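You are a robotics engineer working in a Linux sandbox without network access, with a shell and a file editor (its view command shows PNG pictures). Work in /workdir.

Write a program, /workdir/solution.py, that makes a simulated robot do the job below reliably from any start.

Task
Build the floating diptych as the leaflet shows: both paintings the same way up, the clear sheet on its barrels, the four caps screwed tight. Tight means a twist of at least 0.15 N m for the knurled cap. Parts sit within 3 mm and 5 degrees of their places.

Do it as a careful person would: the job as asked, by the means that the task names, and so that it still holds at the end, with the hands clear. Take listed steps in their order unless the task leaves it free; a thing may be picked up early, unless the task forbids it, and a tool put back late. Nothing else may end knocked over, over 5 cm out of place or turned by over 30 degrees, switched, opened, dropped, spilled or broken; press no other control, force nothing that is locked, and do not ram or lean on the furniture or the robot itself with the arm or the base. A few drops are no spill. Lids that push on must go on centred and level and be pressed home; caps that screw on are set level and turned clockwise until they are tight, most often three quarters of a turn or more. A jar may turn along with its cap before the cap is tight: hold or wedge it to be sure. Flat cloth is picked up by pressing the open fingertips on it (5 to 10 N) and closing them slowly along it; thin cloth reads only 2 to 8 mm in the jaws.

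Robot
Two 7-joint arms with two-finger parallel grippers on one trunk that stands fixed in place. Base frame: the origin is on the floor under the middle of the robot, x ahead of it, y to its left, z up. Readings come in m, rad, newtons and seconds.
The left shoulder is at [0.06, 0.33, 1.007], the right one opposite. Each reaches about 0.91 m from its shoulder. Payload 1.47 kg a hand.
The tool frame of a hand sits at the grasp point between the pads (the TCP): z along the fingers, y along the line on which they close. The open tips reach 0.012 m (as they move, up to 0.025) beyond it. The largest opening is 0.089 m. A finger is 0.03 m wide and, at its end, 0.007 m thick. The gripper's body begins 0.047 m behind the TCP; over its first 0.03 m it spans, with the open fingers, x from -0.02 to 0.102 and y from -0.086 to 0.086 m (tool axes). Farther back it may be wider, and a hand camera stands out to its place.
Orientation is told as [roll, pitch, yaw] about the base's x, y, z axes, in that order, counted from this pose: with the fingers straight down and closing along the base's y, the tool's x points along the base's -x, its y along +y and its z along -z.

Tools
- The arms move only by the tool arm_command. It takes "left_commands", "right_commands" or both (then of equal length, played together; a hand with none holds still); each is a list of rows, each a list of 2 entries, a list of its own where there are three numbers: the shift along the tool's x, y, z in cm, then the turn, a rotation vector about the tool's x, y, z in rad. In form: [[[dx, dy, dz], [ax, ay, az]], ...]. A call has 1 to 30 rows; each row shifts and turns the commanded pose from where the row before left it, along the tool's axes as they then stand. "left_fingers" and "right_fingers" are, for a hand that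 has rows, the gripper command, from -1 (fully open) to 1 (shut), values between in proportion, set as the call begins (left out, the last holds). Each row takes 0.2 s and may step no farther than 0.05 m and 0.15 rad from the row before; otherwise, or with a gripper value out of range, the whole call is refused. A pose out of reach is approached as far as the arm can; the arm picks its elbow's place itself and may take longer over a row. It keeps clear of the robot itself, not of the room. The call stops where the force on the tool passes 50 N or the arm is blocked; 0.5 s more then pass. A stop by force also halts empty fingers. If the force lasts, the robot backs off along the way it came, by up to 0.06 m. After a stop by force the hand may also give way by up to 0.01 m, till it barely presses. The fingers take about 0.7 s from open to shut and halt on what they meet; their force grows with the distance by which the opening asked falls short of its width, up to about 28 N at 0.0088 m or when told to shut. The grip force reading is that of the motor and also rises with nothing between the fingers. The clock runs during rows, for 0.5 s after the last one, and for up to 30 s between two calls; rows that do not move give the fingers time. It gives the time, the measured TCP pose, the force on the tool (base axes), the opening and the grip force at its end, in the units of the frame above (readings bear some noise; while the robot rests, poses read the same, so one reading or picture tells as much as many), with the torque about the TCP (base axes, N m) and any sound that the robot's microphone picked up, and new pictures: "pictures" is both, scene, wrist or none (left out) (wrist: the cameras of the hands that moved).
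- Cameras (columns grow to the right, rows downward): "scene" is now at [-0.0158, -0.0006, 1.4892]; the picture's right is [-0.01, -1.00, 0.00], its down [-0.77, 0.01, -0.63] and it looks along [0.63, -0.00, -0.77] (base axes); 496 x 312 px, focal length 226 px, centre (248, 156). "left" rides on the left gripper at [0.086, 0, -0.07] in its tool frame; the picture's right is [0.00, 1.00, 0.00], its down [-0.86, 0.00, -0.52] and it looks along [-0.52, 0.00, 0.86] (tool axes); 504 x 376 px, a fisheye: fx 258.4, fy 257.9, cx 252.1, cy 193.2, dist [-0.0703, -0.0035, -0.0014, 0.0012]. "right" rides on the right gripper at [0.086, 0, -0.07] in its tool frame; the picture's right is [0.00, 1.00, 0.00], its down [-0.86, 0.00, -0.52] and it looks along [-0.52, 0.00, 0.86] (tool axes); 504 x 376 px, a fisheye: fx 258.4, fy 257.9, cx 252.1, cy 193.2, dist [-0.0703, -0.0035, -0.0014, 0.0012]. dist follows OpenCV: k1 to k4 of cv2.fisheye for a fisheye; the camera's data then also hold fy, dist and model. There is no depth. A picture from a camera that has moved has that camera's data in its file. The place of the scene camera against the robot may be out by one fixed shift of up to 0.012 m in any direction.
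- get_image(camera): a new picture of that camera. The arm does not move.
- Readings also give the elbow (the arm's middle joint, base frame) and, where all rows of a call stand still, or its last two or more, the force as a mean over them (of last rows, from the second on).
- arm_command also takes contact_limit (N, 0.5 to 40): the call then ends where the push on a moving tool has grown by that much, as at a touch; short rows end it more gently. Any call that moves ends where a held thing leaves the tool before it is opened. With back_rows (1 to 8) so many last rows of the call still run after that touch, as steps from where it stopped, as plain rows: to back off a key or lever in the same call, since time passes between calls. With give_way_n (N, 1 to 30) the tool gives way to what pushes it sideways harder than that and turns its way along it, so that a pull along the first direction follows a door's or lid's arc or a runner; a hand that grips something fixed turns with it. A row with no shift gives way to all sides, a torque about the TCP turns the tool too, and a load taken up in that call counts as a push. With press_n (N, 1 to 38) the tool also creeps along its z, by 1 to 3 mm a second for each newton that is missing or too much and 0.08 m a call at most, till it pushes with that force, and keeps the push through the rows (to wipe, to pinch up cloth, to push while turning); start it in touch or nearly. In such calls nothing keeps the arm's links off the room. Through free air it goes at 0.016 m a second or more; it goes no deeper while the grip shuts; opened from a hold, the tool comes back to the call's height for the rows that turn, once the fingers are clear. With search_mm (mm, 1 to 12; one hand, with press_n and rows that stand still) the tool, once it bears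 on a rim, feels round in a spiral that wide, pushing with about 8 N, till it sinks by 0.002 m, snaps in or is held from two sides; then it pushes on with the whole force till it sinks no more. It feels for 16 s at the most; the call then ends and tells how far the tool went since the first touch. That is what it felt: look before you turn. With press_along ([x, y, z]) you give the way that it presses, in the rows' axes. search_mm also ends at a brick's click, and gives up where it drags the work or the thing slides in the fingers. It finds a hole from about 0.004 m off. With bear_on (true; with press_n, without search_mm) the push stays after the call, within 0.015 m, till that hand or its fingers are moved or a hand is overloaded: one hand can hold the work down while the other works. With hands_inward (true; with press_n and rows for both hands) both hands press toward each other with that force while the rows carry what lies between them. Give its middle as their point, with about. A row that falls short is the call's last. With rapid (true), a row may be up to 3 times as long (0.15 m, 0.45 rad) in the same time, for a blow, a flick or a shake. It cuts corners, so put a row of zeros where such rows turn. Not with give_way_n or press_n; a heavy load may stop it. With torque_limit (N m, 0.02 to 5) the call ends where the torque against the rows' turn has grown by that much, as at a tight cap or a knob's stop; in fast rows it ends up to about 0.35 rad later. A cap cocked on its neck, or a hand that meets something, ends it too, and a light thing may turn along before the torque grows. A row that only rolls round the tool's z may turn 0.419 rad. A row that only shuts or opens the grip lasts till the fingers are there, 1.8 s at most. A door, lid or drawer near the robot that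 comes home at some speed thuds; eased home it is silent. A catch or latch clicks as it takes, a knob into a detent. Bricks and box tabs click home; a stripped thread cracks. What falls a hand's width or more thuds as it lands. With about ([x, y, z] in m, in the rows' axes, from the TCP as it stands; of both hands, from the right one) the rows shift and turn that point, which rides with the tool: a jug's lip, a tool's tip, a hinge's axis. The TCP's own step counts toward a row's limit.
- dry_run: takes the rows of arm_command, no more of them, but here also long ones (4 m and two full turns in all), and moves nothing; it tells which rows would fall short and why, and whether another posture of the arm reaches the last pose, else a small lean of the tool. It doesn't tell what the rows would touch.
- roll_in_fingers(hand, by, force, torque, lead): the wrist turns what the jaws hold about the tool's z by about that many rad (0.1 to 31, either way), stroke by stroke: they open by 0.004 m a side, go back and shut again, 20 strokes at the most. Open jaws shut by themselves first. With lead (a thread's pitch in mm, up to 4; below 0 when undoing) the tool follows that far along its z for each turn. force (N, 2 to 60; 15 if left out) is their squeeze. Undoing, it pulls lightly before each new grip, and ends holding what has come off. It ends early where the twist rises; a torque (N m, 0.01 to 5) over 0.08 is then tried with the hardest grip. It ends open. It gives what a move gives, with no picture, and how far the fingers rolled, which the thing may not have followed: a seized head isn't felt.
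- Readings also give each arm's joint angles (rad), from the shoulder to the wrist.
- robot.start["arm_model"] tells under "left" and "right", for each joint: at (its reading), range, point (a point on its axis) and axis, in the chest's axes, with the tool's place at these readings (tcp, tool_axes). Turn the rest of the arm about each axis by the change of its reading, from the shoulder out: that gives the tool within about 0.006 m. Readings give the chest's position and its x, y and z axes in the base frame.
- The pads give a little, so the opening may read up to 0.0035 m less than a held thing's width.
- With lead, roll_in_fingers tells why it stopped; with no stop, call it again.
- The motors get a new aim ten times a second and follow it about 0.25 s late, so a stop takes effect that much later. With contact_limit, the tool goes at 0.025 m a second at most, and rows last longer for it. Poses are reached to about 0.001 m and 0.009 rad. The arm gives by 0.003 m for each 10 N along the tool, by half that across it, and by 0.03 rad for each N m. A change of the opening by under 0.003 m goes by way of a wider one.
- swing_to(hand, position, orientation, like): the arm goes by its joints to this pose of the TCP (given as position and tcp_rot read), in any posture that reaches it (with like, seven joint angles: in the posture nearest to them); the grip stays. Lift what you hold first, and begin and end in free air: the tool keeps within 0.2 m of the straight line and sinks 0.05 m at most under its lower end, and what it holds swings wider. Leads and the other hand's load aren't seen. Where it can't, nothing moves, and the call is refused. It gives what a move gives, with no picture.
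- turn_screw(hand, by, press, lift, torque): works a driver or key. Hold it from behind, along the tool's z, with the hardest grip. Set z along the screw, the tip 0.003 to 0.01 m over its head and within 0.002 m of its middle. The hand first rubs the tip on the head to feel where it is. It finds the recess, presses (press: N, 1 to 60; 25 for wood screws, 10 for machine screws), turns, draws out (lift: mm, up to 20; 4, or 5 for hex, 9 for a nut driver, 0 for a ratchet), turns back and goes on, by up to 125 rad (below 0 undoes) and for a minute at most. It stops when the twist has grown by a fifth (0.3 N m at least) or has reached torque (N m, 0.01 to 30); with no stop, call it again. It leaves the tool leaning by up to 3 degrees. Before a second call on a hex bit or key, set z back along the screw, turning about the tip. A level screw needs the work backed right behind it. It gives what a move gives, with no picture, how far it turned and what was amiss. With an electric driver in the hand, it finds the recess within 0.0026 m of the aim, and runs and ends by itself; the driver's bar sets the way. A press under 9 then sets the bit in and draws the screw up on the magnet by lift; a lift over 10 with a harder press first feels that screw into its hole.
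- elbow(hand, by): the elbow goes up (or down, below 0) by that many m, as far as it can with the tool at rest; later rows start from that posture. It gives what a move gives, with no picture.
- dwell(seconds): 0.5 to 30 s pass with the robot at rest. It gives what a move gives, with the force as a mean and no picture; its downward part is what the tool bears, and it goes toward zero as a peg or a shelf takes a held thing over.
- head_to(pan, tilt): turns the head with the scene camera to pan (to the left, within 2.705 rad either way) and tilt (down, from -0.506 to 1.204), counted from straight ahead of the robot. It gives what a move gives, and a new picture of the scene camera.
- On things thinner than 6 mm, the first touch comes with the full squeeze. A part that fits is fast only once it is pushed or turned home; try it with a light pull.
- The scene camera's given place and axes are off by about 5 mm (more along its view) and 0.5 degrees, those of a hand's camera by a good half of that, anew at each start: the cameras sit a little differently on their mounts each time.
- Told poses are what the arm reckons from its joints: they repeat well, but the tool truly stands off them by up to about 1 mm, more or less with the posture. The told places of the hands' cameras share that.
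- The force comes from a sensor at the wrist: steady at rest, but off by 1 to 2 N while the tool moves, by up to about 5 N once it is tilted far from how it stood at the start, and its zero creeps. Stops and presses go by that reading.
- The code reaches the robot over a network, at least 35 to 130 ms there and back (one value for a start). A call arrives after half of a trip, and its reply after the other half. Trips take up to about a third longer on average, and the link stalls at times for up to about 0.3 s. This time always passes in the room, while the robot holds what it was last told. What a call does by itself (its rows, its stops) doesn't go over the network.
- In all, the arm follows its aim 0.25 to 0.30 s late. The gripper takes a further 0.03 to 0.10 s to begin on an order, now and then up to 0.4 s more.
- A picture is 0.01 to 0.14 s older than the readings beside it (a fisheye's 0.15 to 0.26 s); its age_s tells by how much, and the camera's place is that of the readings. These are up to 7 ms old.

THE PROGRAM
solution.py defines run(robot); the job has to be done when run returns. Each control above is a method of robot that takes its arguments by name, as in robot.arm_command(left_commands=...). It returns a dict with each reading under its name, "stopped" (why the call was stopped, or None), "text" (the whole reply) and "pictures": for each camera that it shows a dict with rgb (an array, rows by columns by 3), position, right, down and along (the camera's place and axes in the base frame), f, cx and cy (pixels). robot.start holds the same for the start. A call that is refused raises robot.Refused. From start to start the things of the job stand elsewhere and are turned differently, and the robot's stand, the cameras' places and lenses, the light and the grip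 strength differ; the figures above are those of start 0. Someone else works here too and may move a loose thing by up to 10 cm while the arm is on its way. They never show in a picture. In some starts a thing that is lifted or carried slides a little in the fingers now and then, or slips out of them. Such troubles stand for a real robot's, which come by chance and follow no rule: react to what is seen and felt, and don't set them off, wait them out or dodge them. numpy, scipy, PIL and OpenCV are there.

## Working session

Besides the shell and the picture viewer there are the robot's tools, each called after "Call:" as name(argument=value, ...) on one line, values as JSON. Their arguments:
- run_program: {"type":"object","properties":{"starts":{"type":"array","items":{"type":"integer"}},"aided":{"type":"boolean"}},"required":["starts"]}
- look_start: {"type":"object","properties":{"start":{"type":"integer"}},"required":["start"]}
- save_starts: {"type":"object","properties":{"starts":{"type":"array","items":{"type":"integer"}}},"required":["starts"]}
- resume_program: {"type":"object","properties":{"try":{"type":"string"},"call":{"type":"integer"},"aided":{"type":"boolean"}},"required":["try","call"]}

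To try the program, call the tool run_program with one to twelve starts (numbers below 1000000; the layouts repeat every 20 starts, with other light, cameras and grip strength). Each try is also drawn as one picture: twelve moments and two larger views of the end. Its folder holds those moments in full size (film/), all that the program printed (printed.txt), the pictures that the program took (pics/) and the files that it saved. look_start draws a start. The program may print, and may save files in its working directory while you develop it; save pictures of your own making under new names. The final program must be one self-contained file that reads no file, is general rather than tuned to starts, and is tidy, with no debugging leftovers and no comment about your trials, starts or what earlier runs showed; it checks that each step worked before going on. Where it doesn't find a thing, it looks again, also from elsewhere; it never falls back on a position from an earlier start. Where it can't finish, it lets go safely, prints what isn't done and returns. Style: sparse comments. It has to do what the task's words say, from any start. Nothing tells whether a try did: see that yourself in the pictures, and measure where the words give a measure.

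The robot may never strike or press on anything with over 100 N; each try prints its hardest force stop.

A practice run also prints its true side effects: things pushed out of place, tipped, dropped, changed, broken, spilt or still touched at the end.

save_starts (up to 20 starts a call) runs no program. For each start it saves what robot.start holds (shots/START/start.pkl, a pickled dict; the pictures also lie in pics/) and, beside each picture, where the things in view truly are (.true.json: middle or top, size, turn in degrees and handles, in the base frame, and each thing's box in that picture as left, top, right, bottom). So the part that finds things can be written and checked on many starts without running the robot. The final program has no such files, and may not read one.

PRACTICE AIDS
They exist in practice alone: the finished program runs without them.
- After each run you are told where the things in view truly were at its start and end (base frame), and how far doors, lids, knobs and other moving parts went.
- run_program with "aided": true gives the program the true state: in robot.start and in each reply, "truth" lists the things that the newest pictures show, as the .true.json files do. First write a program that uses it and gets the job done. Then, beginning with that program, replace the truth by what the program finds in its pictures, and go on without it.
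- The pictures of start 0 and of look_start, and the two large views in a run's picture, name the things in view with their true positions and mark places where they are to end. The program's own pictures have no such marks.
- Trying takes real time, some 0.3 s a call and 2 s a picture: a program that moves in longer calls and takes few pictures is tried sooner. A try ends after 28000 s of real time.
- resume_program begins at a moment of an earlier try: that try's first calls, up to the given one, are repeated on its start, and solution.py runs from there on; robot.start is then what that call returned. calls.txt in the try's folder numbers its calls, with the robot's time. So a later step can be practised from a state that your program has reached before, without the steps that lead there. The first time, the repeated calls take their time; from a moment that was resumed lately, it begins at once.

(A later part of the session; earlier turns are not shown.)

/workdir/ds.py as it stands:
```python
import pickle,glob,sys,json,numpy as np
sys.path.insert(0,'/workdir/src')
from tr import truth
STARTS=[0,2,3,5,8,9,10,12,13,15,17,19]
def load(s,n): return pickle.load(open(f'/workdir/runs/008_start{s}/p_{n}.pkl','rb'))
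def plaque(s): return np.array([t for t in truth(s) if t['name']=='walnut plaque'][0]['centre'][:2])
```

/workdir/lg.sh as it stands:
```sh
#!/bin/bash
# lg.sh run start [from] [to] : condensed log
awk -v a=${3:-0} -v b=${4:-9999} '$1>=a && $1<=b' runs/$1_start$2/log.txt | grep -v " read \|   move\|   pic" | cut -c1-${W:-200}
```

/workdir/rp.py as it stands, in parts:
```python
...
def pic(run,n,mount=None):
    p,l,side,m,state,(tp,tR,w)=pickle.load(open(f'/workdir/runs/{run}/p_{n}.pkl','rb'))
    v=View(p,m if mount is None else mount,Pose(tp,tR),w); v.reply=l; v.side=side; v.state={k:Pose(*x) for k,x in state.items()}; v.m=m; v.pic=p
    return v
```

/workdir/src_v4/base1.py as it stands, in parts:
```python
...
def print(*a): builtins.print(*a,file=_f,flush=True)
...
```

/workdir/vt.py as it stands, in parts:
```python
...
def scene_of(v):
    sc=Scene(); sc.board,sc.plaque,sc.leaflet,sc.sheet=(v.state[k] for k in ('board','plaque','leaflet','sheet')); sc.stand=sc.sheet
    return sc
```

```bash
cd /workdir && sed -n 231,560p src/60_job.py
```

```text
            spots += [(self.left, 0.04, 0.13), (self.left, -0.08, 0.33)]
        views = []
        for arm, x, y in spots:
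            spot = scene.board.at([x, y, 0]) + later * self.random.normal(0, 0.025, 3) * [1, 1, 0]
            facing = scene.board.yaw + arm.sign * (PI / 2 if self.surveys % 2 else 0.5)
            views.append((spot, self.view_of(arm, spot, facing, 0.22, -0.25)))
        if not later:
            pictures = [view for _, view in views]
            board = fit(pictures, board_outline, scene.board, level_spread(0.02, 1e-5, 0.03), (16, 8, 4, 2))
            leaflet = fit(pictures, leaflet_outline, scene.leaflet, level_spread(0.01, 1e-5, 0.04), (12, 6, 3, 2))
            log("board", board.pose.p, round(board.pose.yaw, 3), round(board.share, 2), "leaflet", leaflet.pose.p, round(leaflet.pose.yaw, 3), round(leaflet.share, 2), leaflet.pose.p - scene.leaflet.p)
            scene.board = board.pose if board.good(0.4) else scene.board
            scene.leaflet = leaflet.pose if leaflet.good(0.4) else scene.leaflet
        scene.sightings = []
        for spot, view in views:
            scene.spot(view, spot, 0.22)
        if later:
            scene.spot(views[0][1], scene.plaque.p, PLAQUE[:2], on_plaque=True)
        log("survey", [(p.name[0] + kind_name(p.kind), p.pose.p, round(p.score, 2)) for p in scene.loose], len(scene.sightings))

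    def get_bearings(self):
        for arm in self.arms:
            arm.swing_home()
        sheets = self.overview()
        self.attempt("calibrating the left camera", self.calibrate, self.left)
        self.attempt("finding the sheet", self.find_sheet, [self.scene.plaque @ pose for pose in sheets], tries=2)
        self.attempt("calibrating the right camera", self.calibrate, self.right)

    def refind_plaque(self, arm):
        for twist, height in ((0.0, 0.16), (-1.2 * arm.sign, 0.22)):
            view = self.view_of(arm, self.scene.plaque.p, heading(self.scene.plaque.p - arm.shoulder) + twist, height,
                                opening=None if self.hold else FULL_OPENING)
            if self.scene.track_plaque(view, arm.load_hulls()) is not None:
                return
        raise Mishap("the plaque is not to be seen")

    # -------- picking up

    def seat_tool(self, hold, seat):
        """The best tool pose that puts the held part on its seat, with its cost."""
        arm, kind, options = hold.arm, hold.part.kind, []
        for yaw in np.arange(24) * PI / 12 if kind.round else [0.0]:
            tool = hold.tool_for(self.scene.plaque @ seat @ Pose.flat([0, 0, 0], yaw))
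            if arm.reaches(tool) and arm.reaches(tool.moved(EZ * HOVER)):
                options.append((0.15 * arm.posture(tool)[1] ** 2, tool))
        best = (math.inf, None)
        for cost, tool in sorted(options, key=lambda option: option[0]):
            if cost < best[0]:
                gap = self.scene.room(tool.at(hand_points(round(hold.grip.width + 0.008, 3))), but=hold.part)
                best = min(best, (cost + 100 * max(0.0, 0.003 - gap) + 10 * (gap < -0.003), tool), key=lambda option: option[0])
        return best

    def plan_pick(self, part, seat, near=None):
        """The cheapest grip that is clear of everything, if there is one; near is a tool pose to keep close to."""
        scene, best, least, seat_costs = self.scene, None, 12.0, {}
        frame = Pose.flat(part.pose.p, heading(part.pose.R[:, 2])) if part.leans() else part.pose
        for grip, arm in itertools.product(grips(part.kind, part.leans()), (self.right, self.left)):
            if grip.cost >= least:
                break
            tool = frame @ grip.tool
            cost = grip.cost + 0.8 * (arm is self.left)
            cost += 0.3 * tool.angle_to(near) if near else self.random.uniform(0, 0.05)
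            if cost >= least or apart(tool.p, arm.shoulder) > 0.9:
                continue
            cost += 0.03 * arm.posture(tool)[1] ** 2
            if cost >= least or not (arm.reaches(tool) and arm.reaches(tool.moved(EZ * CRUISE))):
                continue
            points = arm.points(tool, grip.opening, grip.width)
            if scene.headroom(points) < 0.002:
                continue
            leaflet = scene.from_leaflet(np.r_[points, points + EZ * CRUISE]).min()
            cost += crowding(scene.room(points, but=part)) + crowding(leaflet, 0.03) + 10 * (leaflet < 0)
            direct = part.is_ready()
            if direct and cost < least:
                offset = tool.inverse() @ part.pose
                key = (arm, *np.round(np.r_[offset.p, offset.R[:, 2 if part.kind.round else 0]], 3))
                if key not in seat_costs:
                    seat_costs[key] = self.seat_tool(Hold(arm, part, grip, offset), seat)[0]
                direct = seat_costs[key] < 3
                cost += min(seat_costs[key], 3)
            if cost < least:
                best, least = Plan(cost, arm, grip, tool, direct), cost
        return best

    def look_for(self, arm, part):
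        """Looks below the place where a part was last held."""
        scene, self.lost = self.scene, None
        scene.forget(part)
        spot = np.r_[part.pose.p[:2], scene.height(part.pose.p)]
        view = self.view_of(arm, spot, heading(spot - arm.shoulder), 0.12)
        scene.track_plaque(view)
        if part.kind is PAINTING:
            found = scene.tumbled_painting(view, spot, 0.09)
            part = Part(PAINTING, found.pose, part.name)
            if found.good(PAINTING.least_share, 50) and read_painting(view, part):
                return scene.note(part)
        for on_plaque in (False, True):
            scene.spot(view, spot, 0.15, on_plaque)

    def choose(self, name, seat):
        """The part to take next, and how; looks for more if there is none that a hand can get at."""
        scene = self.scene
        if self.lost:
            self.look_for(*self.lost)
        for _ in range(6):
            parts = [part for part in scene.loose if part.name == name]
            options = [(part, plan) for part, plan in ((part, self.plan_pick(part, seat)) for part in parts) if plan]
            if options:
                return min(options, key=lambda o: o[1].cost + 3 * (not o[0].is_ready()) - 4 * min(o[0].rank(), 0.2))
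            rough = [part for part in parts if part.score < 1]
            if rough:
                place = rough[0].pose.p
                arm = min(self.arms, key=lambda arm: apart(arm.shoulder, place))
                scene.examine(self.view_of(arm, place, heading(place - arm.shoulder), 0.08), rough[0])
            else:
                self.survey()
        raise Mishap(f"no {name} is to be seen that a hand can get at")

    def approach(self, name, seat):
        """Goes over a part and looks at it until the grip planned on it holds still."""
        scene = self.scene
        part, plan = self.choose(name, seat)
        for _ in range(8):
            log("plan", part.name, kind_name(part.kind), part.pose.p, plan.arm.side, round(plan.cost, 2), plan.direct, "lean/twist", plan.arm.posture(plan.tool), round(plan.grip.opening, 3))
            before, arm = plan, self.use(plan.arm)
            arm.travel(arm.raised(plan.tool, plan.grip.width), plan.grip.opening)
            view = arm.look()
            seen = scene.examine(view, part) and part.name == name
            scene.spot(view, part.pose.p, 0.08 if seen else 0.13)
            plan = self.plan_pick(part, seat, plan.tool) if seen else None
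            if not plan:
                part, plan = self.choose(name, seat)
            elif plan.arm is arm and plan.grip.opening == before.grip.opening \
                    and apart(plan.tool.p, before.tool.p) < 0.015 and plan.tool.angle_to(before.tool) < 0.3:
                return part, plan
        raise Mishap(f"the {name} can't be made out")

    def pick(self, part, plan):
        arm, grip = plan.arm, plan.grip
        if arm.lower(plan.tool, 0.026, force=5) > 0.003:
            self.scene.refute(part)
            raise Mishap("the fingers met something on the way down")
        arm.set_fingers(grip.width - LIGHT_SQUEEZE)
        hold = Hold(arm, part, grip, plan.tool.inverse() @ part.pose)
        if not hold.is_firm():
            arm.let_go(grip.opening)
            self.scene.refute(part)
            raise Mishap(f"the fingers missed the {part.name}")
        hold.set_pose(hold.pose.moved(EZ * (plan.tool.p[2] - arm.pose.p[2])))
        hold.offset.p[1] = 0.0
        self.hold = hold
        if part.is_ready():
            self.measure_grip(arm.look())
        if arm.move(arm.raised(arm.pose), shift=0.015) or not hold.is_firm():
            raise Mishap(f"the {part.name} slipped out")

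    def measure_grip(self, view):
        """Sees where between the fingers the part stands, before it is lifted."""
        hold, kind = self.hold, self.hold.part.kind
        starts = [hold.pose.moved(hold.axes[:, 0] * shift) for shift in (0.0, -0.004, 0.004, -0.008, 0.008)]
        spreads = [[0.002, 0.0004, 1e-5, 1e-5, 1e-5, 1e-5]]
        if kind is PAINTING:
            spreads = [[0.002, 0.0004, 1e-5, 0.003, 0.003, 0.01], [0.002, 0.0004, 0.002, 0.02, 0.04, 0.01]]
        for spread in spreads:
            found = max((fit([view], kind.outline, start, spread, (4, 3, 2), hold.axes) for start in starts), key=Fit.support)
            log("grip rest", (found.pose.p - hold.pose.p) @ hold.axes * 1000, round(found.share, 2), found.count, hold.arm.width)
            if found.good(0.88):
                break
        if not found.good(0.75 if kind is PAINTING else 0.5, 9):
            raise Mishap(f"the {hold.part.name} can't be made out in the fingers")
        hold.set_pose(found.pose)

    def measure_slide(self, view):
        """Sees whether the part has slid down or turned in the fingers; gives by how much."""
        hold, kind = self.hold, self.hold.part.kind
        if not hold.is_firm():
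            raise Mishap(f"the {hold.part.name} is no longer held as it was")
        before = hold.pose
        kept = fit([view], kind.outline, before, [0.0004, 0.0003, 0.0002, 0.002, 0.002, 0.005], (3, 2), hold.axes)
        spread = [0.0004, 0.0003, 0.002, 0.002, 0.01, 0.005] if kind is CAP else [0.002, 0.0004, 0.002, 0.005, 0.1, 0.01]
        slid = max((fit([view], kind.outline, before.moved(-EZ * drop), spread, (5, 3, 2, 2), hold.axes)
                    for drop in (0.002, 0.005, 0.008)), key=Fit.support)
        log("grip air", (kept.pose.p - before.p) @ hold.axes * 1000, round(kept.share, 2), kept.count, "|", (slid.pose.p - before.p) @ hold.axes * 1000, rotvec(slid.pose.R @ before.R.T) @ hold.axes, round(slid.share, 2), slid.count)
        if slid.good(0.55, 9) and slid.share > kept.share + 0.2:
            log("SLID")
            hold.set_pose(slid.pose)
        return max(norm(hold.pose.p - before.p), 0.03 * hold.pose.angle_to(before))

    def free_spot(self):
        """The tool pose that sets the held part down in the clear, where it is easy to take again."""
        scene, hold = self.scene, self.hold
        arm, part, kind, upend = hold.arm, hold.part, hold.part.kind, hold.grip.upends
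        pitch = min(hold.grip.pitch + 1.4, 1.2) if upend else hold.grip.pitch
        twists = np.array([-1.6, -1.2, -2.0]) * arm.sign if upend else (0.0, 1.0, -1.0, 1.7, -1.7)
        options = []
        for x, y, twist in itertools.product(np.arange(-0.12, 0.3, 0.03), np.arange(-0.56, 0.15, 0.035), twists):
            spot = scene.board.at([x, y, 0])
            floors = {scene.height(spot + nudge) for nudge in corners(kind.half.max() + 0.02)}
            if len(floors) > 1 or max(floors) > scene.board.p[2] + 0.001:
                continue
            outward = heading(spot - arm.shoulder)
            pose = Pose(spot, tool_axes(outward + twist, pitch) @ hold.offset.R)
            pose = pose.levelled() if kind is PAINTING else pose
            pose.p[2] = max(floors) + kind.extent(pose.R, EZ)
            askew = max(0.0, abs(wrap(pose.yaw - outward)) - 1.8) * (kind is PAINTING)
            cramped = max(0.0, (0.44 if upend else 0.38) - apart(spot, arm.shoulder)) + 0.3 * max(0.0, -0.06 - x)
            cost = 3 * apart(spot, scene.plaque.p) + 0.1 * abs(twist - twists[0]) + 2 * askew + 12 * cramped
            options.append((cost, pose))
        best, least = None, math.inf
        for cost, pose in sorted(options, key=lambda option: option[0]):
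            tool = hold.tool_for(pose)
            if cost < least and arm.reaches(tool) and arm.reaches(tool.moved(EZ * CRUISE)):
                points = arm.points(tool, hold.grip.opening)
                gap = min(scene.room(pose.at(corners(kind.half)), but=part) - 0.02, scene.room(points, but=part))
                if gap > 0.005 and cost + crowding(gap, 0.025) < least and scene.headroom(points) > -0.003:
                    best, least = tool, cost + crowding(gap, 0.025)
        if best is None:
            raise Mishap("there is no free spot on the table")
        log("aside", part.name, (best @ hold.offset).p, upend, round(least, 2), arm.posture(best))
        return best

    def put_aside(self):
        """Sets the held part down on a free spot, upended if it was taken for that."""
        hold, tool = self.hold, self.free_spot()
        arm, part = hold.arm, hold.part
        arm.travel(tool)
        for force in (3, 6):
            if arm.lower(tool.moved(-EZ * 0.008), 0.03, force) < 0.012:
                break
        pose, yaw = hold.pose, hold.pose.yaw
        if hold.grip.upends:
            part.kind, yaw = UPENDED[part.kind], heading(-pose.R[:, 2])
        part.pose = Pose.flat([*pose.p[:2], self.scene.height(pose.p) + part.kind.half[2]], yaw)
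        self.hold = None
        arm.let_go(hold.grip.opening)

    # -------- building in

    def hover(self, seat):
        """Brings the held part over its seat and measures both from there; gives the tool pose that seats it."""
        hold, scene, kind = self.hold, self.scene, self.hold.part.kind
        for _ in range(4):
            tool = self.seat_tool(hold, seat)[1]
            if tool is None:
                raise Mishap("the seat is out of reach with this grip")
            hold.arm.travel(tool.moved(EZ * HOVER))
            view = hold.arm.look()
            slid = self.measure_slide(view)
            moved = scene.track_plaque(view, hold.arm.load_hulls())
            if moved is None:
                self.refind_plaque(hold.arm)
            elif max(moved, slid) < 0.004:
                target = scene.plaque @ seat
                if kind.round:
                    target = Pose(target.p + self.sight_stud(view, target.p), hold.pose.levelled().R)
                return hold.tool_for(target)
        raise Mishap("the seat keeps shifting")

    def sight_stud(self, view, point):
        """How far the stud stands from this point, as the stud itself or the barrel around it shows."""
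        scene = self.scene
        outline, height, trust = (barrel_rim, BARREL_H, 0.9) if scene.sheet_on else (stud_outline, STUD_HEIGHT, 0.6)
        guess = Pose.flat([*point[:2], scene.plaque.p[2] + height / 2])
        found = fit([view.without(self.hold.arm.load_hulls())], outline, guess, level_spread(0.0015, 1e-5, 1e-5), (4, 3, 2))
        log("stud", (found.pose.p - guess.p) * 1000, round(found.share, 2), found.count)
        return (found.pose.p - guess.p) * trust * found.good(0.6, 14)

    def insert(self, seat):
        """Lowers the held part into its pocket or onto its stud."""
        arm, part = self.hold.arm, self.hold.part
        tool = self.hover(seat)
        arm.set_fingers(part.kind.width - SQUEEZE)
        if part.kind is CAP:
            # Off centre, the cap tells how high it stands on the stud's tip.
            rim = arm.lower(tool.moved(tool.R[:, 1] * 0.0035 - EZ * 0.003), 0.018) - 0.003
            through = rim - 0.0018
            log("stud tip", rim * 1000)
        else:
            rim, through = (STUD_HEIGHT, STUD_HEIGHT - 0.006) if part.kind is BARREL else (2 * POCKET[2], 0.0018)
            arm.move(tool.moved(EZ * (rim + 0.005)), shift=0.02, contact_limit=4)
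        if not feel_for_hole({arm: tool}, rim, through):
            arm.move(arm.raised(arm.pose))
            raise Mishap(f"the {part.name} won't go in")
        short = arm.pose.p[2] - tool.p[2]
        if part.kind is BARREL and short > 0.003:
            arm.move(arm.pose.moved(-EZ * short), shift=0.005, contact_limit=8, give_way_n=2)
        part.pose = self.scene.plaque @ seat
        self.hold = None
        arm.let_go(part.kind.width + 0.008)

    def is_seated(self, arm, kind, seat):
        """Looks from where the hand is and, in doubt, once more from another side."""
        scene = self.scene
        spread = [0.003, 0.003, 0.001, 0.05, 0.05, 0.05] if kind is PAINTING else level_spread(0.003, 1e-5, 1e-5)
        for again in (False, True):
            point = scene.plaque.at(seat.p)
            view = self.view_of(arm, point, heading(point - arm.shoulder) - arm.sign * 0.9, 0.08) if again else arm.look()
            scene.track_plaque(view)
            place = scene.plaque @ seat
            found = fit([view], barrel_rim if kind is BARREL else kind.outline, place, spread, (5, 3, 2))
            log("seated?", kind.name, (found.pose.p - place.p) * 1000, rotvec(found.pose.R @ place.R.T) * 57.3, round(found.share, 2), found.count)
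            if found.good(0.5, 12) and found.pose.angle_to(place) < 0.035 \
                    and apart(found.pose.p, place.p) < (0.0025 if kind is PAINTING else 0.004):
                return True
        return False

    def install(self, name, seat):
        for _ in range(6):
            part, plan = self.approach(name, seat)
            self.pick(part, plan)
            if plan.direct:
                break
            self.put_aside()
        else:
            raise Mishap(f"the {name} can't be brought into a good grip")
        self.insert(seat)
        if not self.is_seated(plan.arm, part.kind, seat):
            self.lost = plan.arm, part
            raise Mishap(f"the {name} is not on its seat")
        self.scene.forget(part)
        self.scene.seats.append(Part(part.kind, seat, name))
```

```bash
cd /workdir && cat src/70_sheet.py src/debug.py x2.py rp.py
```

```text
    # -------- the sheet

    def notch(self, arm, sheet, back=0.0):
        """The tool pose whose slanted fingers cradle the sheet's short edge on that arm's side."""
        z, upper = unit(np.array([0, -arm.sign, -1.0])), unit(np.array([0, -arm.sign, 1.0]))
        p = EY * arm.sign * (SHEET[1] - BITE) + EZ * SHEET[2] - z * (fingertip(NOTCH) + back) - upper * NOTCH / 2
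        return sheet @ Pose(p, np.stack([EX, np.cross(z, EX), z], 1))

    def carry_sheet(self, way, turn=0.0, **options):
        """Shifts both hands, and turns them about the point between them."""
        middle, turn = self.between_hands().p, rot(EZ * turn)
        goals = {arm: Pose(middle + way + turn @ (arm.pose.p - middle), turn @ arm.pose.R) for arm in self.arms}
        for _ in range(4):
            stopped = move(goals, **options)
            if not self.holds_sheet():
                raise Mishap("the sheet slipped out")
            if not stopped or TOUCHED in stopped:
                return
        raise Mishap(stopped)

    def holds_sheet(self):
        return max(arm.width for arm in self.arms) > NOTCH - SQUEEZE + 0.0012

    def between_hands(self):
        left, right = self.left.pose.p, self.right.pose.p
        return Pose.flat((left + right) / 2, heading(left - right) - PI / 2)

    def see_sheet(self, guess):
        views = [arm.look() for arm in self.arms]
        found = fit(views, sheet_outline, guess, [0.004, 0.004, 0.0005, 0.003, 0.02, 0.03], (10, 6, 3, 2))
        log("see_sheet", (found.pose.p - guess.p) * 1000, rotvec(found.pose.R @ guess.R.T) * 1000, round(found.share, 2), found.count, [((f.pose.p - found.pose.p) * 1000, round(f.share, 2)) for f in (fit([v], sheet_outline, found.pose, level_spread(0.003, 1e-5, 0.005), (3, 2)) for v in views)])
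        if not found.good(0.4, 40):
            raise Mishap("the sheet is not where it was expected")
        return views, found.pose

    def take_sheet(self):
        scene = self.scene
        self.find_sheet([scene.sheet])
        for arm in self.arms:
            arm.travel(self.notch(arm, scene.sheet, 0.05), NOTCH + 0.018)
        move({arm: self.notch(arm, scene.sheet, 0.045) for arm in self.arms}, rest=2)
        seen = self.see_sheet(scene.sheet)[1]
        if apart(seen.p, scene.sheet.p) > 0.004:
            raise Mishap("the sheet has been moved")
        move({arm: self.notch(arm, scene.sheet, 0.03) for arm in self.arms})
        if move({arm: self.notch(arm, scene.sheet) for arm in self.arms}, shift=0.005, contact_limit=5):
            move({arm: self.notch(arm, scene.sheet, 0.045) for arm in self.arms})
            raise Mishap("the fingers met something at the sheet")
        play({arm: [] for arm in self.arms}, NOTCH - SQUEEZE, rest=4)
        self.sheet_grip = self.between_hands().inverse() @ scene.sheet
        if not self.holds_sheet():
            raise Mishap("the fingers missed the sheet")

    def held_sheet(self):
        return self.between_hands() @ self.sheet_grip

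    def bring_sheet(self, place, **options):
        """Carries the sheet level over a place, then down or up to it."""
        sheet = self.held_sheet()
        self.carry_sheet((place.p - sheet.p) * [1, 1, 0], wrap(place.yaw - sheet.yaw), shift=0.025)
        self.carry_sheet(EZ * (place.p[2] - self.held_sheet().p[2]), shift=0.008, contact_limit=4, **options)

    def release_sheet(self):
        self.scene.sheet, self.sheet_grip = self.held_sheet(), None
        play({arm: [] for arm in self.arms}, NOTCH + 0.008, rest=4)
        move({arm: arm.pose @ Pose.flat([0, 0, -0.045]) for arm in self.arms}, shift=0.015)

    def return_sheet(self):
        """Lays a sheet that won't go on back where it was taken from."""
        place = self.scene.sheet
        try:
            self.carry_sheet(EZ * max(0.0, place.p[2] + 0.025 - self.held_sheet().p[2]), shift=0.015)
            self.bring_sheet(place.moved(-EZ * 0.003))
        except Mishap:
            pass
        self.release_sheet()

    def aim_sheet(self):
        """Gives the hands' poses that seat the sheet, measured where it leaves the plaque's far edge in view."""
        scene = self.scene
        for _ in range(4):
            lookout = Pose.flat([-0.015, 0, STUD_HEIGHT + SHEET[2] + 0.008])
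            self.bring_sheet(scene.plaque @ lookout, rest=2)
            views, sheet = self.see_sheet(self.held_sheet())
            self.sheet_grip = self.between_hands().inverse() @ sheet
            plaque = fit(views, plaque_outline, scene.plaque, level_spread(0.002, 0.001, 0.015), (6, 3, 2), blur=1e-3)
            log("sheet over plaque", (plaque.pose.p - scene.plaque.p) * 1000, round(plaque.pose.yaw, 4), round(plaque.share, 2), plaque.count, "off", (sheet.p - plaque.pose.at(lookout.p)) * 1000, round(sheet.yaw - plaque.pose.yaw, 4))
            if not plaque.good(0.4, 30):
                raise Mishap("the plaque is not under the sheet")
            scene.plaque = Pose(np.r_[plaque.pose.p[:2], scene.plaque.p[2]], plaque.pose.R)
            if max(apart(sheet.at(stud), scene.plaque.at(lookout.p + stud)) for stud in STUDS) < 0.0015:
                break
        way = scene.plaque.moved(EZ * SHEET_HEIGHT) @ Pose.flat(sheet.p, sheet.yaw).inverse()
        return {arm: way @ arm.pose for arm in self.arms}

    def lay_sheet(self):
        self.take_sheet()
        self.carry_sheet(EZ * 0.025, shift=0.015)
        rim = STUD_HEIGHT - BARREL_H
        for probes in (6, 12, 18):
            goals = self.aim_sheet()
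            move({arm: goal.moved(EZ * (rim + 0.008)) for arm, goal in goals.items()}, shift=0.008, rest=1)
            if feel_for_hole(goals, rim + 0.002, rim / 2, force=3, probes=probes):
                return self.release_sheet()
            self.carry_sheet(EZ * 0.008, shift=0.008)
        raise Mishap("the sheet won't go over the studs")

    def install_sheet(self):
        scene = self.scene
        self.lay_sheet()
        place = scene.plaque.moved(EZ * SHEET_HEIGHT)
        view = self.view_of(self.right, place.p, place.yaw, 0.11)
        found = fit([view], sheet_outline, place, [0.004, 0.004, 0.005, 0.05, 0.05, 0.03], (8, 5, 3, 2))
        log("sheet seated?", (found.pose.p - place.p) * 1000, rotvec(found.pose.R @ place.R.T) * 57.3, round(found.share, 2), found.count)
        if not (found.good(0.5, 40) and found.pose.p[2] < place.p[2] + 0.004 and found.pose.tilt < 0.035):
            raise Mishap("the sheet doesn't lie on the barrels")
        scene.sheet_on = True
        scene.track_plaque(view)

    # -------- the caps

    def tighten(self, seat):
        scene, options = self.scene, []
        for arm, twist in itertools.product((self.right, self.left), (0.0, -0.6, 0.6)):
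            cap = scene.plaque @ seat
            tool = arm.posed(cap.p + EZ * (fingertip(CAP.width) + CAP.tip_height + 0.001 - CAP.half[2]), np.zeros(3), twist)
            if arm.reaches(tool) and arm.reaches(tool.moved(EZ * 0.04)):
                options.append((abs(twist) + 2 * (arm is self.left), arm, tool))
        if not options:
            raise Stuck("a cap is out of reach")
        _, arm, tool = min(options, key=lambda option: option[0])
        self.use(arm).travel(tool.moved(EZ * 0.055), CAP.width + 0.017)
        view = arm.look()
        moved = scene.track_plaque(view)
        if moved is None:
            self.refind_plaque(arm)
        if moved is None or moved > 0.01:
            raise Mishap("the plaque has moved")
        cap = fit([view], cap_outline, scene.plaque @ seat, level_spread(0.002, 1e-5, 1e-5), (4, 3, 2))
        log("cap", (cap.pose.p - (scene.plaque @ seat).p) * 1000, round(cap.share, 2), cap.count)
        if arm.lower(Pose(np.r_[cap.pose.p[:2], tool.p[2]], tool.R), 0.016, force=5) > 0.003:
            raise Mishap("the fingers met something at the cap")
        stops = 0
        for _ in range(6):
            reply = self.robot.roll_in_fingers(hand=arm.side, by=15, force=20, torque=TIGHT, lead=THREAD_LEAD_MM)
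            arm.read(reply)
            log("roll", arm.side, arm.pose.p, reply["clock"], log.extra(reply))
            stops = stops + 1 if "torque asked" in reply["text"] else 0
            if stops == 2:
                break
        else:
            raise Mishap("the cap turns without getting tight")
        arm.let_go(CAP.width + 0.017)
        seat.p[2] -= THREAD_LENGTH
        if not self.is_seated(arm, CAP, seat):
            raise Stuck("a cap is not on its stud")

    def build(self):
        self.get_bearings()
        for name, y in POCKET_Y.items():
            seat = Pose.flat([0, y, CANVAS[2] - 2 * POCKET[2]])
            self.attempt(f"setting the {name} painting", self.install, name, seat, tries=8)
        for stud in STUDS:
            self.attempt("setting a barrel", self.install, "barrel", Pose.flat(stud + EZ * BARREL_H / 2), tries=8)
        self.attempt("laying the sheet", self.install_sheet)
        for stud in STUDS:
            seat = Pose.flat(stud + EZ * (SHEET_HEIGHT + SHEET[2] + THREAD_LENGTH + CAP_H / 2))
            self.attempt("setting a cap", self.install, "cap", seat, tries=8)
            self.attempt("tightening a cap", self.tighten, seat)

    def stand_clear(self):
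        self.free_hands()
        for arm in self.arms:
            if self.scene.leaflet is not None:
                arm.travel(arm.home, FULL_OPENING)


def run(robot):
    job = Job(robot)
    try:
        job.build()
        print("The diptych is built.")
    except (Stuck, Mishap, robot.Refused) as trouble:
        print(f"Not finished, stopped at {trouble}.")
    try:
        job.stand_clear()
    except (Mishap, robot.Refused) as trouble:
        print(f"The hands could not be taken all the way back: {trouble}.")
    log.truth("end")


import pickle, re, time, traceback
np.set_printoptions(precision=4, suppress=True, linewidth=250)


class _Log:
    def __init__(self):
        self.file, self.count, self.state, self.calls = None, 0, {}, 0

    def fmt(self, a):
        if isinstance(a, np.ndarray):
            return "[" + " ".join(("%.1f" if np.abs(a).max() > 1.3 else "%.4f") % x for x in a.ravel()) + "]"
        if isinstance(a, (list, tuple)):
            return "(" + " ".join(map(self.fmt, a)) + ")"
        return "%.4g" % a if isinstance(a, float) else str(a)

    def __call__(self, *a):
        self.file = self.file or open("log.txt", "w")
        print("%d" % self.calls, *map(self.fmt, a), file=self.file, flush=True)

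    def picture(self, arm, reply):
        self.count += 1
        s = arm.scene
        state = {k: (getattr(s, k).p, getattr(s, k).R) for k in ("plaque", "board", "leaflet", "sheet") if getattr(s, k) is not None}
        pickle.dump((reply["pictures"][arm.side], {k: v for k, v in reply.items() if k != "pictures"}, arm.side, arm.mount, state, (arm.pose.p, arm.pose.R, arm.width)), open("p_%d.pkl" % self.count, "wb"))
        self("   pic", self.count, arm.side)

    def move(self, paths, first, options, reply):
        out = []
        for arm, path in paths.items():
            aim = path[min(first + ROWS, len(path) - 1)]
            out.append((arm.side[0], arm.pose.p, ((arm.pose.p - aim.p) * 1000).round(1).tolist(), round(arm.pose.angle_to(aim) * 1000), arm.force.round(1).tolist(), arm.width, "q", [round(x, 2) for x in reply[arm.side + "_joint angles"][:3]]))
            if not reply["stopped"] and norm(arm.pose.p - aim.p) > 0.003:
                out.append((reply[arm.side + "_joint angles"], self.extra(reply)))
        self("   move", out, options or "", reply["clock"], (reply["stopped"] or "").replace("the force on the tool changed by as much as was asked", "TOUCH")[:70])

    def extra(self, reply):
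        return [l[:260] for l in reply["text"].split("\n") if not re.match(r"(left_|right_|chest|head|clock|right joints allow|left joints allow)", l)]

    def truth(self, tag):
        self(tag, "cpu %.0f" % time.process_time())


log = _Log()


def kind_name(kind):
    return {PAINTING: "P", BARREL: "B", LYING: "L", CAP: "C", WHEEL: "W", FLIPPED: "F"}[kind]


_run = run


class _Counted:
    def __init__(self, robot):
        self._robot = robot

    def __getattr__(self, name):
        thing = getattr(self._robot, name)
        if name in ("start", "Refused"):
            return thing

        def call(**k):
            reply = thing(**k)
            log.calls += 1
            for line in reply["text"].split("\n"):
                if re.search("sound|heard|thud|click|crack", line):
                    log("SOUND", line[:200])
            return reply
        return call


def run(robot):
    try:
        _run(_Counted(robot))
    except Exception:
        log("CRASH", traceback.format_exc())
        print("CRASH", traceback.format_exc()[-300:])


_travel = Arm.travel
_faults = {"n": 0, "rng": None}


def _faulty_travel(self, goal, opening=None):
    if _faults["rng"] is None:
        _faults["rng"] = np.random.default_rng(int(abs(self.pose.p.sum()) * 1e6))
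    rng = _faults["rng"]
    if len(self.load) and _faults["n"] < 7 and rng.random() < 0.36 and apart(goal.p, self.pose.p) > 0.03:
        _faults["n"] += 1
        path = self.route(self.raised(goal), (self.width,))
        part = path[:int(len(path) * rng.uniform(0, 1.05))]
        steps = [pose for a, b in zip([self.pose] + part, part) for pose in divide(functools.partial(a.toward, b), a, b, 0.04)]
        if steps:
            play({self: steps}, rest=1)
        before, width = self.pose, self.width
        big = width > 0.04
        for _ in range(20):
            angle = rng.uniform(0.0, 0.3) if big else rng.uniform(0.3, 1.0)
            tilted = self.raised(Pose(before.p, before.R @ rot(EY * angle * rng.choice([-1, 1]))))
            if self.reaches(tilted) and self.scene.from_leaflet(self.points(tilted)).min() > 0.03:
                self.move(tilted)
                break
        self.set_fingers(width + 0.012)
        self.set_fingers(width - 0.004)
        self.move(before)
        log("FAULT", _faults["n"], round(width, 3), round(angle, 2), (self.pose @ Pose.flat(self.load.mean(0))).p)
        raise Mishap("injected drop")
    return _travel(self, goal, opening)


Arm.travel = _faulty_travel
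import vt,pickle
from vt import *
def _l(*a):
    print(*[np.round(x,4) if isinstance(x,np.ndarray) else x for x in a])
vt.log=_l
def pic(run,n,mount=None):
    p,l,side,m,state,(tp,tR,w)=pickle.load(open(f'/workdir/runs/{run}/p_{n}.pkl','rb'))
    v=View(p,m if mount is None else mount,Pose(tp,tR),w); v.reply=l; v.side=side; v.state={k:Pose(*x) for k,x in state.items()}; v.m=m; v.pic=p
    return v
```

```bash
cd /workdir && cat vt.py | head -70; W=200 ./lg.sh 016 1027 | grep -n "FAULT" ; W=220 ./lg.sh 016 1027 | awk '/FAULT/{c++} c>=0' | tail -n +1 | grep -n -A22 "pic 34" | head -60
```

```text
import glob,sys,os
sys.path.insert(0,'/workdir')
for f in sorted(glob.glob('/workdir/src/[1-4]*_*.py')): exec(compile(open(f).read(),f,'exec'))
from ds import *
from PIL import Image
np.set_printoptions(precision=2,suppress=True,linewidth=170)
def tool_of(l,h): return Pose(np.array(l[h+'_position']),Rotation.from_euler('xyz',l[h+'_tcp_rot']).as_matrix()@tool_axes(PI))
def mk(p,l,h='right',mount=None):
    if 'dist' not in p: return View(p)
    return View(p,mount,tool_of(l,h),l[h+'_width'])
def draw(v,outline,pose,sc=2,crop=None,reach=2,txt=''):
    im=v.image.copy(); im[v.clear==0]=im[v.clear==0]*0.7+[50,0,0]
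    im=cv2.resize(im.clip(0,255).astype(np.uint8),None,fx=sc,fy=sc,interpolation=cv2.INTER_CUBIC)
    if outline is not None:
        local,normal,found,w=find_edges(v,pose,outline,reach)
        uv=v.project(pose.at(local)); r=((found-uv)*normal).sum(1)
        for a,ri,wi in zip(uv,r,w):
            cv2.circle(im,tuple(((a+0.5)*sc-0.5).round().astype(int).tolist()),1,(0,255,0) if abs(ri)<0.9 and wi>0.15 else (255,0,0),-1)
    if crop:
        c=((v.project(pose.p)+0.5)*sc).round().astype(int); k=crop*sc
        im=np.pad(im,((k,k),(k,k),(0,0)))[max(0,c[1]):max(0,c[1])+2*k,max(0,c[0]):max(0,c[0])+2*k]
        im=np.pad(im,((0,2*k-im.shape[0]),(0,2*k-im.shape[1]),(0,0)))
    im=np.ascontiguousarray(im); cv2.putText(im,txt,(2,12),0,0.4,(255,255,0),1)
    return im
def grid(ims,cols,out='/workdir/v/a.png'):
    ims=list(ims); h=max(i.shape[0] for i in ims); w=max(i.shape[1] for i in ims)
    ims=[np.pad(i,((0,h-i.shape[0]),(0,w-i.shape[1]),(0,0))) for i in ims]
    ims+=[np.zeros_like(ims[0])]*(-len(ims)%cols)
    Image.fromarray(np.vstack([np.hstack(ims[i:i+cols]) for i in range(0,len(ims),cols)])).save(out)
def kind_name(kind): return {PAINTING: "P", BARREL: "B", LYING: "L", CAP: "C", WHEEL: "W", FLIPPED: "F"}[kind]
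def scene_of(v):
    sc=Scene(); sc.board,sc.plaque,sc.leaflet,sc.sheet=(v.state[k] for k in ('board','plaque','leaflet','sheet')); sc.stand=sc.sheet
    return sc
15:67 FAULT 1 0.056 0.05 [0.4297 0.1202 0.8276]
56:134 FAULT 2 0.018 0.94 [0.4259 -0.0146 0.8291]
```

```bash
cd /workdir && cat lg.sh; W=260 ./lg.sh 016 1027 130 190 | head -40; cat > t50.py <<'EOF'
from rp import *
vt.log=lambda *a:None
v=pic('016_start1027',34); sc=scene_of(v)
print(sc.plaque.p, sc.plaque.yaw, v.eye.p)
for t in v.reply.get('truth',[]): print(t['name'],np.round(t['centre'],4),t.get('yaw'),t.get('tilt'))
EOF
python t50.py
```

```text
#!/bin/bash
# lg.sh run start [from] [to] : condensed log
awk -v a=${3:-0} -v b=${4:-9999} '$1>=a && $1<=b' runs/$1_start$2/log.txt | grep -v " read \|   move\|   pic" | cut -c1-${W:-200}
134 FAULT 2 0.018 0.94 [0.4259 -0.0146 0.8291]
134 MISHAP setting a barrel injected drop
136 == setting a barrel
138 plaque [-0.1 1.6 0.0] 0.0034 0.96 109
138 plan barrel B [0.4472 -0.2790 0.7599] right 0.01 True lean/twist ([0.0000 0.0000 -0.0000] 0.1305) 0.036
140 examine barrel ((B 1.05 0 1 40) (L 0.33 0 0.29 8) (L 0.37 0 0.32 9) (L 0.32 0 0.29 8) (L 0.51 0 0.46 13) (L 0.63 0 0.57 16) (L 0.45 0 0.39 11) (L 0.52 0 0.46 13) (L 0.44 0 0.41 14) (L 0.48 0 0.43 12) (L 0.45 0 0.39 11) (L 0.45 0 0.39 11) (L 0.44 0 0.39 11)
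140   is barrel [0.4481 -0.2780 0.7599] 0 0
144 grip rest [0.2123 -0.1131 0.0001] 1 28 0.0188
147 grip air [-0.0035 -0.0041 0.0272] 1 28 | [0.4694 -0.0016 -0.2868] [0.0001 -0.0108 0.0000] 1 29
147 plaque [-0.5871 -0.1689 0.0027] 0.0014 0.99 112
147 stud [0.9107 0.3077 -0.0000] 0.94 34
150 probe [0.0000 0.0000] [0.9027 0.2485 0.3837]
153 plaque [0.2966 0.1294 0.0009] 0.0022 0.99 99
153 seated? barrel [0.9245 0.3245 0.0000] [0.0000 0.0000 0.0000] 0.92 22
153 == setting a barrel
153 plan barrel B [0.3016 0.1033 0.7599] right 0.01 True lean/twist ([-0.0000 0.0000 0.0000] -0.01502) 0.036
155 examine barrel ((B 1.04 0 1 40) (L 0.49 0 0.43 12) (L 0.44 0 0.39 11) (L 0.43 0 0.39 11) (L 0.3 0 0.25 7) (L 0.43 0 0.39 11) (L 0.43 0 0.39 11) (L 0.48 0 0.43 12) (L 0.52 0 0.46 13) (L 0.38 0 0.32 9) (L 0.61 0 0.56 19) (L 0.45 0 0.41 14) (L 0.59 0 0.54 15)
155   is barrel [0.3024 0.1045 0.7599] -0 0
159 grip rest [0.6096 -0.0485 0.0002] 1 30 0.0188
162 grip air [-0.1406 0.0136 0.0229] 1 30 | [0.4004 0.0207 -0.2668] [0.0007 -0.0184 0.0001] 1 30
162 plaque [1.0597 -1.1810 -0.0003] 0.0012 1 76
162 stud [-0.1 1.6 -0.0] 0.89 32
165 probe [0.0000 0.0000] [0.2 -0.1 32.4]
166 probe [-0.7500 0.2500] [-0.6 1.0 32.5]
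167 probe [-0.7500 -0.5000] [-0.8573 -0.4362 -0.4176]
170 plaque [0.1750 -0.1560 0.0002] 0.002 1 77
170 seated? barrel [-0.7 1.3 0.0] [0.0000 0.0000 -0.0000] 0.92 22
170 == setting a barrel
172 examine barrel ((B 0.45 0 0.4 16) (B 0.33 0 0.28 11) (L 0.4 0 0.36 10) (L 0.59 0 0.54 15) (L 0.56 0 0.5 14) (L 0.49 0 0.43 12) (L 0.36 0 0.32 9) (L 0.34 0 0.29 8) (L 0.45 0 0.39 11) (L 0.41 0 0.35 12) (L 0.79 0 0.74 25) (L 0.79 0 0.74 25) (L 0.39 0 0.35 12
172   is barrel [0.4297 -0.0097 0.7584] 0.65 0
182 survey ((bL [0.4262 -0.0083 0.7584] 0.25) (cC [0.3165 -0.2393 0.7559] 0.22) (cC [0.4061 -0.2108 0.7559] 0.18) (cC [0.2232 -0.0578 0.7469] 0.14) (cC [0.5672 -0.2749 0.7559] 0.13)) 21
184 examine barrel ((B 0.26 0 0.2 8) (B 0.33 0 0.28 11) (L 0.4 0 0.36 10) (L 0.56 0 0.5 14) (L 0.56 0 0.5 14) (L 0.52 0 0.46 13) (L 0.25 0 0.21 6) (L 0.34 0 0.29 8) (L 0.45 0 0.39 11) (L 0.49 0 0.44 15) (L 0.78 0 0.74 25) (L 0.79 0 0.74 25) (L 0.51 0 0.47 16) 
184   is barrel [0.4298 -0.0100 0.7584] 0.67 0
[0.43 0.12 0.77] 0.0026839012997174464 [0.52 0.07 0.94]
summer painting [0.43 0.16 0.77] -90.0 0
evening painting [0.43 0.08 0.77] -90.0 0
clear cover sheet [0.42 0.42 0.8 ] -90.0 0
spacer barrel [0.49 0.21 0.78] -172.0 0
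spacer barrel [ 0.43 -0.01  0.76] 129.0 90
spacer barrel [0.3  0.1  0.76] -130.0 0
spacer barrel [ 0.45 -0.28  0.76] -84.0 0
knurled cap [ 0.41 -0.21  0.76] -79.0 0
knurled cap [ 0.23 -0.06  0.75] -50.0 0
knurled cap [ 0.32 -0.24  0.76] 124.0 0
knurled cap [ 0.57 -0.28  0.76] -29.0 0
walnut plaque [0.43 0.12 0.77] -90.0 0
blue work board [0.41 0.12 0.77] -90.0 0
diptych leaflet [0.71 0.19 0.87] -86.0 0
```

```bash
cd /workdir && W=250 ./lg.sh 016 1020 250 350 | grep -v "examine\|plaque\|grip \|stud\|probe" | head -50; echo ......; W=250 ./lg.sh 016 1020 540 810 | grep -v "examine\|plaque\|grip \|stud\|probe" | head -50
```

```text
253   is barrel [0.6662 -0.1564 0.7597] 0 0
270 seated? barrel [-0.3405 -1.2507 0.0000] [-0.0000 0.0000 0.0000] 0.96 23
270 == setting a barrel
270 plan barrel L [0.5769 -0.1869 0.7582] right 0.11 False lean/twist ([0.1440 0.0421 -0.0000] -1.472) 0.036
273   is barrel [0.5801 -0.1827 0.7582] 0.08 0
273 plan barrel L [0.5801 -0.1827 0.7582] right 0.41 False lean/twist ([-0.0123 0.1495 0.0000] -0.1787) 0.036
276   is barrel [0.5789 -0.1881 0.7582] -1.31 0
276 plan barrel L [0.5789 -0.1881 0.7582] right 0.48 False lean/twist ([0.1449 0.0387 -0.0000] -1.493) 0.036
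282 plan barrel L [0.4267 -0.0545 0.7492] right 3.53 False lean/twist ([0.0998 -0.4388 0.0000] -0.5483) 0.036
285 plan barrel L [0.4327 -0.1226 0.7492] right 3.55 False lean/twist ([-0.0050 -0.4500 0.0000] -0.6863) 0.039
288 plan barrel L [0.7090 0.1071 0.7762] left 6.07 False lean/twist ([0.0430 -0.1437 0.0000] -2.479) 0.036
292 plan barrel L [0.5746 -0.1830 0.7582] right 0 False lean/twist ([-0.0102 0.1497 0.0000] -0.1941) 0.036
297   is barrel [0.5779 -0.1881 0.7582] -1.37 0
297 plan barrel L [0.5779 -0.1881 0.7582] right 0.5 False lean/twist ([0.1469 0.0303 -0.0000] -1.55) 0.036
300 MISHAP setting a barrel the barrel can't be made out
300 == setting a barrel
300 plan barrel L [0.5766 -0.1899 0.7582] right 0.08 False lean/twist ([0.1434 0.0439 -0.0000] -1.454) 0.036
303 plan barrel L [0.5766 -0.1899 0.7582] right 0.07 False lean/twist ([0.1417 0.0491 -0.0000] -1.418) 0.036
306 plan barrel L [0.5763 -0.1901 0.7582] right 0.06 False lean/twist ([0.1401 0.0536 -0.0000] -1.386) 0.036
309 plan barrel L [0.5805 -0.1825 0.7582] right 0.01 False lean/twist ([0.0324 0.1465 -0.0000] -0.457) 0.036
312   is barrel [0.5789 -0.1883 0.7582] -1.34 0
312 plan barrel L [0.5789 -0.1883 0.7582] right 0.41 False lean/twist ([0.1460 0.0342 -0.0000] -1.523) 0.036
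315 plan barrel L [0.5764 -0.1897 0.7582] right 0.09 False lean/twist ([0.1421 0.0480 -0.0000] -1.427) 0.036
318   is barrel [0.5722 -0.1844 0.7582] 0.35 0
318 plan barrel L [0.5722 -0.1844 0.7582] right 0.48 False lean/twist ([-0.0511 0.1410 0.0000] 0.06512) 0.036
321   is barrel [0.5779 -0.1874 0.7582] -1.34 0
321 plan barrel L [0.5779 -0.1874 0.7582] right 0.57 False lean/twist ([0.1459 0.0350 -0.0000] -1.52) 0.036
324 MISHAP setting a barrel the barrel can't be made out
324 == setting a barrel
324 plan barrel L [0.5768 -0.1897 0.7582] right 0.09 False lean/twist ([0.1433 0.0442 -0.0000] -1.453) 0.036
327 plan barrel L [0.5786 -0.1836 0.7582] right 0.03 False lean/twist ([-0.0014 0.1500 0.0000] -0.2451) 0.036
330   is barrel [0.5789 -0.1881 0.7582] -1.32 0
330 plan barrel L [0.5789 -0.1881 0.7582] right 0.47 False lean/twist ([0.1452 0.0377 -0.0000] -1.5) 0.036
333 plan barrel L [0.5718 -0.1848 0.7582] right 0.03 False lean/twist ([-0.0902 0.1198 0.0000] 0.3404) 0.036
336   is barrel [0.5783 -0.1875 0.7582] -1.29 0
336 plan barrel L [0.5783 -0.1875 0.7582] right 0.52 False lean/twist ([-0.1441 -0.0415 0.0000] 1.499) 0.036
339   is barrel [0.5777 -0.1869 0.7582] -1.27 0
343 aside barrel [0.6356 -0.1537 0.7615] True 0.53 ([1.1367 0.3847 -0.0000] 1.987)
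348 plan barrel B [0.6357 -0.1530 0.7597] right 0.01 True lean/twist ([0.0000 -0.0000 0.0000] 0.02564) 0.036
......
542 == setting a cap
542 plan cap C [0.6349 -0.1530 0.7557] right 0.02 True lean/twist ([0.0000 -0.0000 0.0000] -0.002061) 0.042
545   is cap [0.6343 -0.1531 0.7557] 0.02 0
559 seated? cap [-0.2998 -0.0959 -0.0001] [-0.0000 0.0000 -0.0000] 0.85 34
559 == tightening a cap
562 cap [-0.6062 -0.1777 -0.0001] 0.82 33
565 roll right [0.5732 0.1091 0.8217] 1146 (fingers rolled: 14.992 strokes: 6)
566 roll right [0.5739 0.1099 0.8217] 1179 (fingers rolled: 4.102 strokes: 4 stopped: the twist at the wrist rose to the torque asked for)
567 roll right [0.5741 0.1098 0.8217] 1192 (fingers rolled: 0.367 strokes: 2 stopped: the twist at the wrist rose to the torque asked for)
570 seated? cap [-0.7283 -0.0240 -0.0001] [0.0000 0.0000 -0.0000] 0.85 34
570 == setting a cap
573   is cap [0.7789 -0.2556 0.7514] -0.01 0.26
595 survey ((cC [0.7782 -0.2532 0.7490] 0.11)) 2
599   is cap [0.7789 -0.2567 0.7527] -0.03 0.29
599 plan cap C [0.7789 -0.2567 0.7527] right 1.41 False lean/twist ([0.1395 -0.4278 0.0000] 0.2525) 0.042
602   is cap [0.7783 -0.2557 0.7512] 0.02 0.33
617 survey ((cC [0.7783 -0.2536 0.7474] 0.16)) 9
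620   is cap [0.7787 -0.2566 0.7526] -0.03 0.36
620 plan cap C [0.7787 -0.2566 0.7526] right 1.51 False lean/twist ([0.1223 -0.4331 0.0000] 0.2051) 0.042
623   is cap [0.7784 -0.2553 0.7512] 0.01 0.32
638 survey ((cC [0.7774 -0.2528 0.7493] 0.11)) 4
641   is cap [0.7777 -0.2563 0.7533] -0.05 0.54
641 plan cap C [0.7777 -0.2563 0.7533] right 1.61 False lean/twist ([0.0852 -0.4419 0.0000] 0.1044) 0.042
644   is cap [0.7784 -0.2555 0.7511] 0.02 0.35
666 survey ((cC [0.7783 -0.2523 0.7471] 0.18)) 9
669   is cap [0.7781 -0.2563 0.7526] -0.02 0.36
669 plan cap C [0.7781 -0.2563 0.7526] right 1.64 False lean/twist ([0.0858 -0.4417 0.0000] 0.106) 0.042
671   is cap [0.7787 -0.2553 0.7515] 0.02 0.33
681 survey ((cC [0.7793 -0.2491 0.7467] 0.09)) 2
683   is cap [0.7784 -0.2563 0.7521] -0.03 0.39
683 plan cap C [0.7784 -0.2563 0.7521] right 1.62 False lean/twist ([0.1040 -0.4378 0.0000] 0.155) 0.042
685   is cap [0.7782 -0.2553 0.7521] 0.01 0.28
685 plan cap C [0.7782 -0.2553 0.7521] right 0.85 False lean/twist ([-0.0267 -0.2988 0.0000] -0.2145) 0.042
687   is cap [0.7778 -0.2556 0.7516] 0.06 0.47
697 survey ((cC [0.7770 -0.2508 0.7477] 0.21)) 8
699   is cap [0.7780 -0.2568 0.7517] -0.04 0.42
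718 survey ((cC [0.7791 -0.2488 0.7467] 0.09)) 3
718 plan cap C [0.7791 -0.2488 0.7467] right 2.62 True lean/twist ([-0.0140 -0.7499 0.0000] -0.1743) 0.033
721   is cap [0.7778 -0.2556 0.7516] 0.01 0.53
731 survey ((cC [0.7772 -0.2510 0.7479] 0.18)) 10
733   is cap [0.7783 -0.2565 0.7532] -0.05 0.52
733 plan cap C [0.7783 -0.2565 0.7532] right 1.55 False lean/twist ([0.0788 -0.4430 0.0000] 0.08779) 0.042
735   is cap [0.7783 -0.2555 0.7515] 0.01 0.34
745 survey ((cC [0.7799 -0.2506 0.7467] 0.07)) 4
745 MISHAP setting a cap the cap can't be made out
745 == setting a cap
745 plan cap C [0.7799 -0.2506 0.7467] right 1.33 True lean/twist ([-0.0034 -0.6000 0.0000] -0.145) 0.042
747   is cap [0.7781 -0.2557 0.7513] 0.01 0.44
764 survey ((cC [0.7781 -0.2530 0.7470] 0.23)) 8
767   is cap [0.7781 -0.2565 0.7524] -0.03 0.39
```

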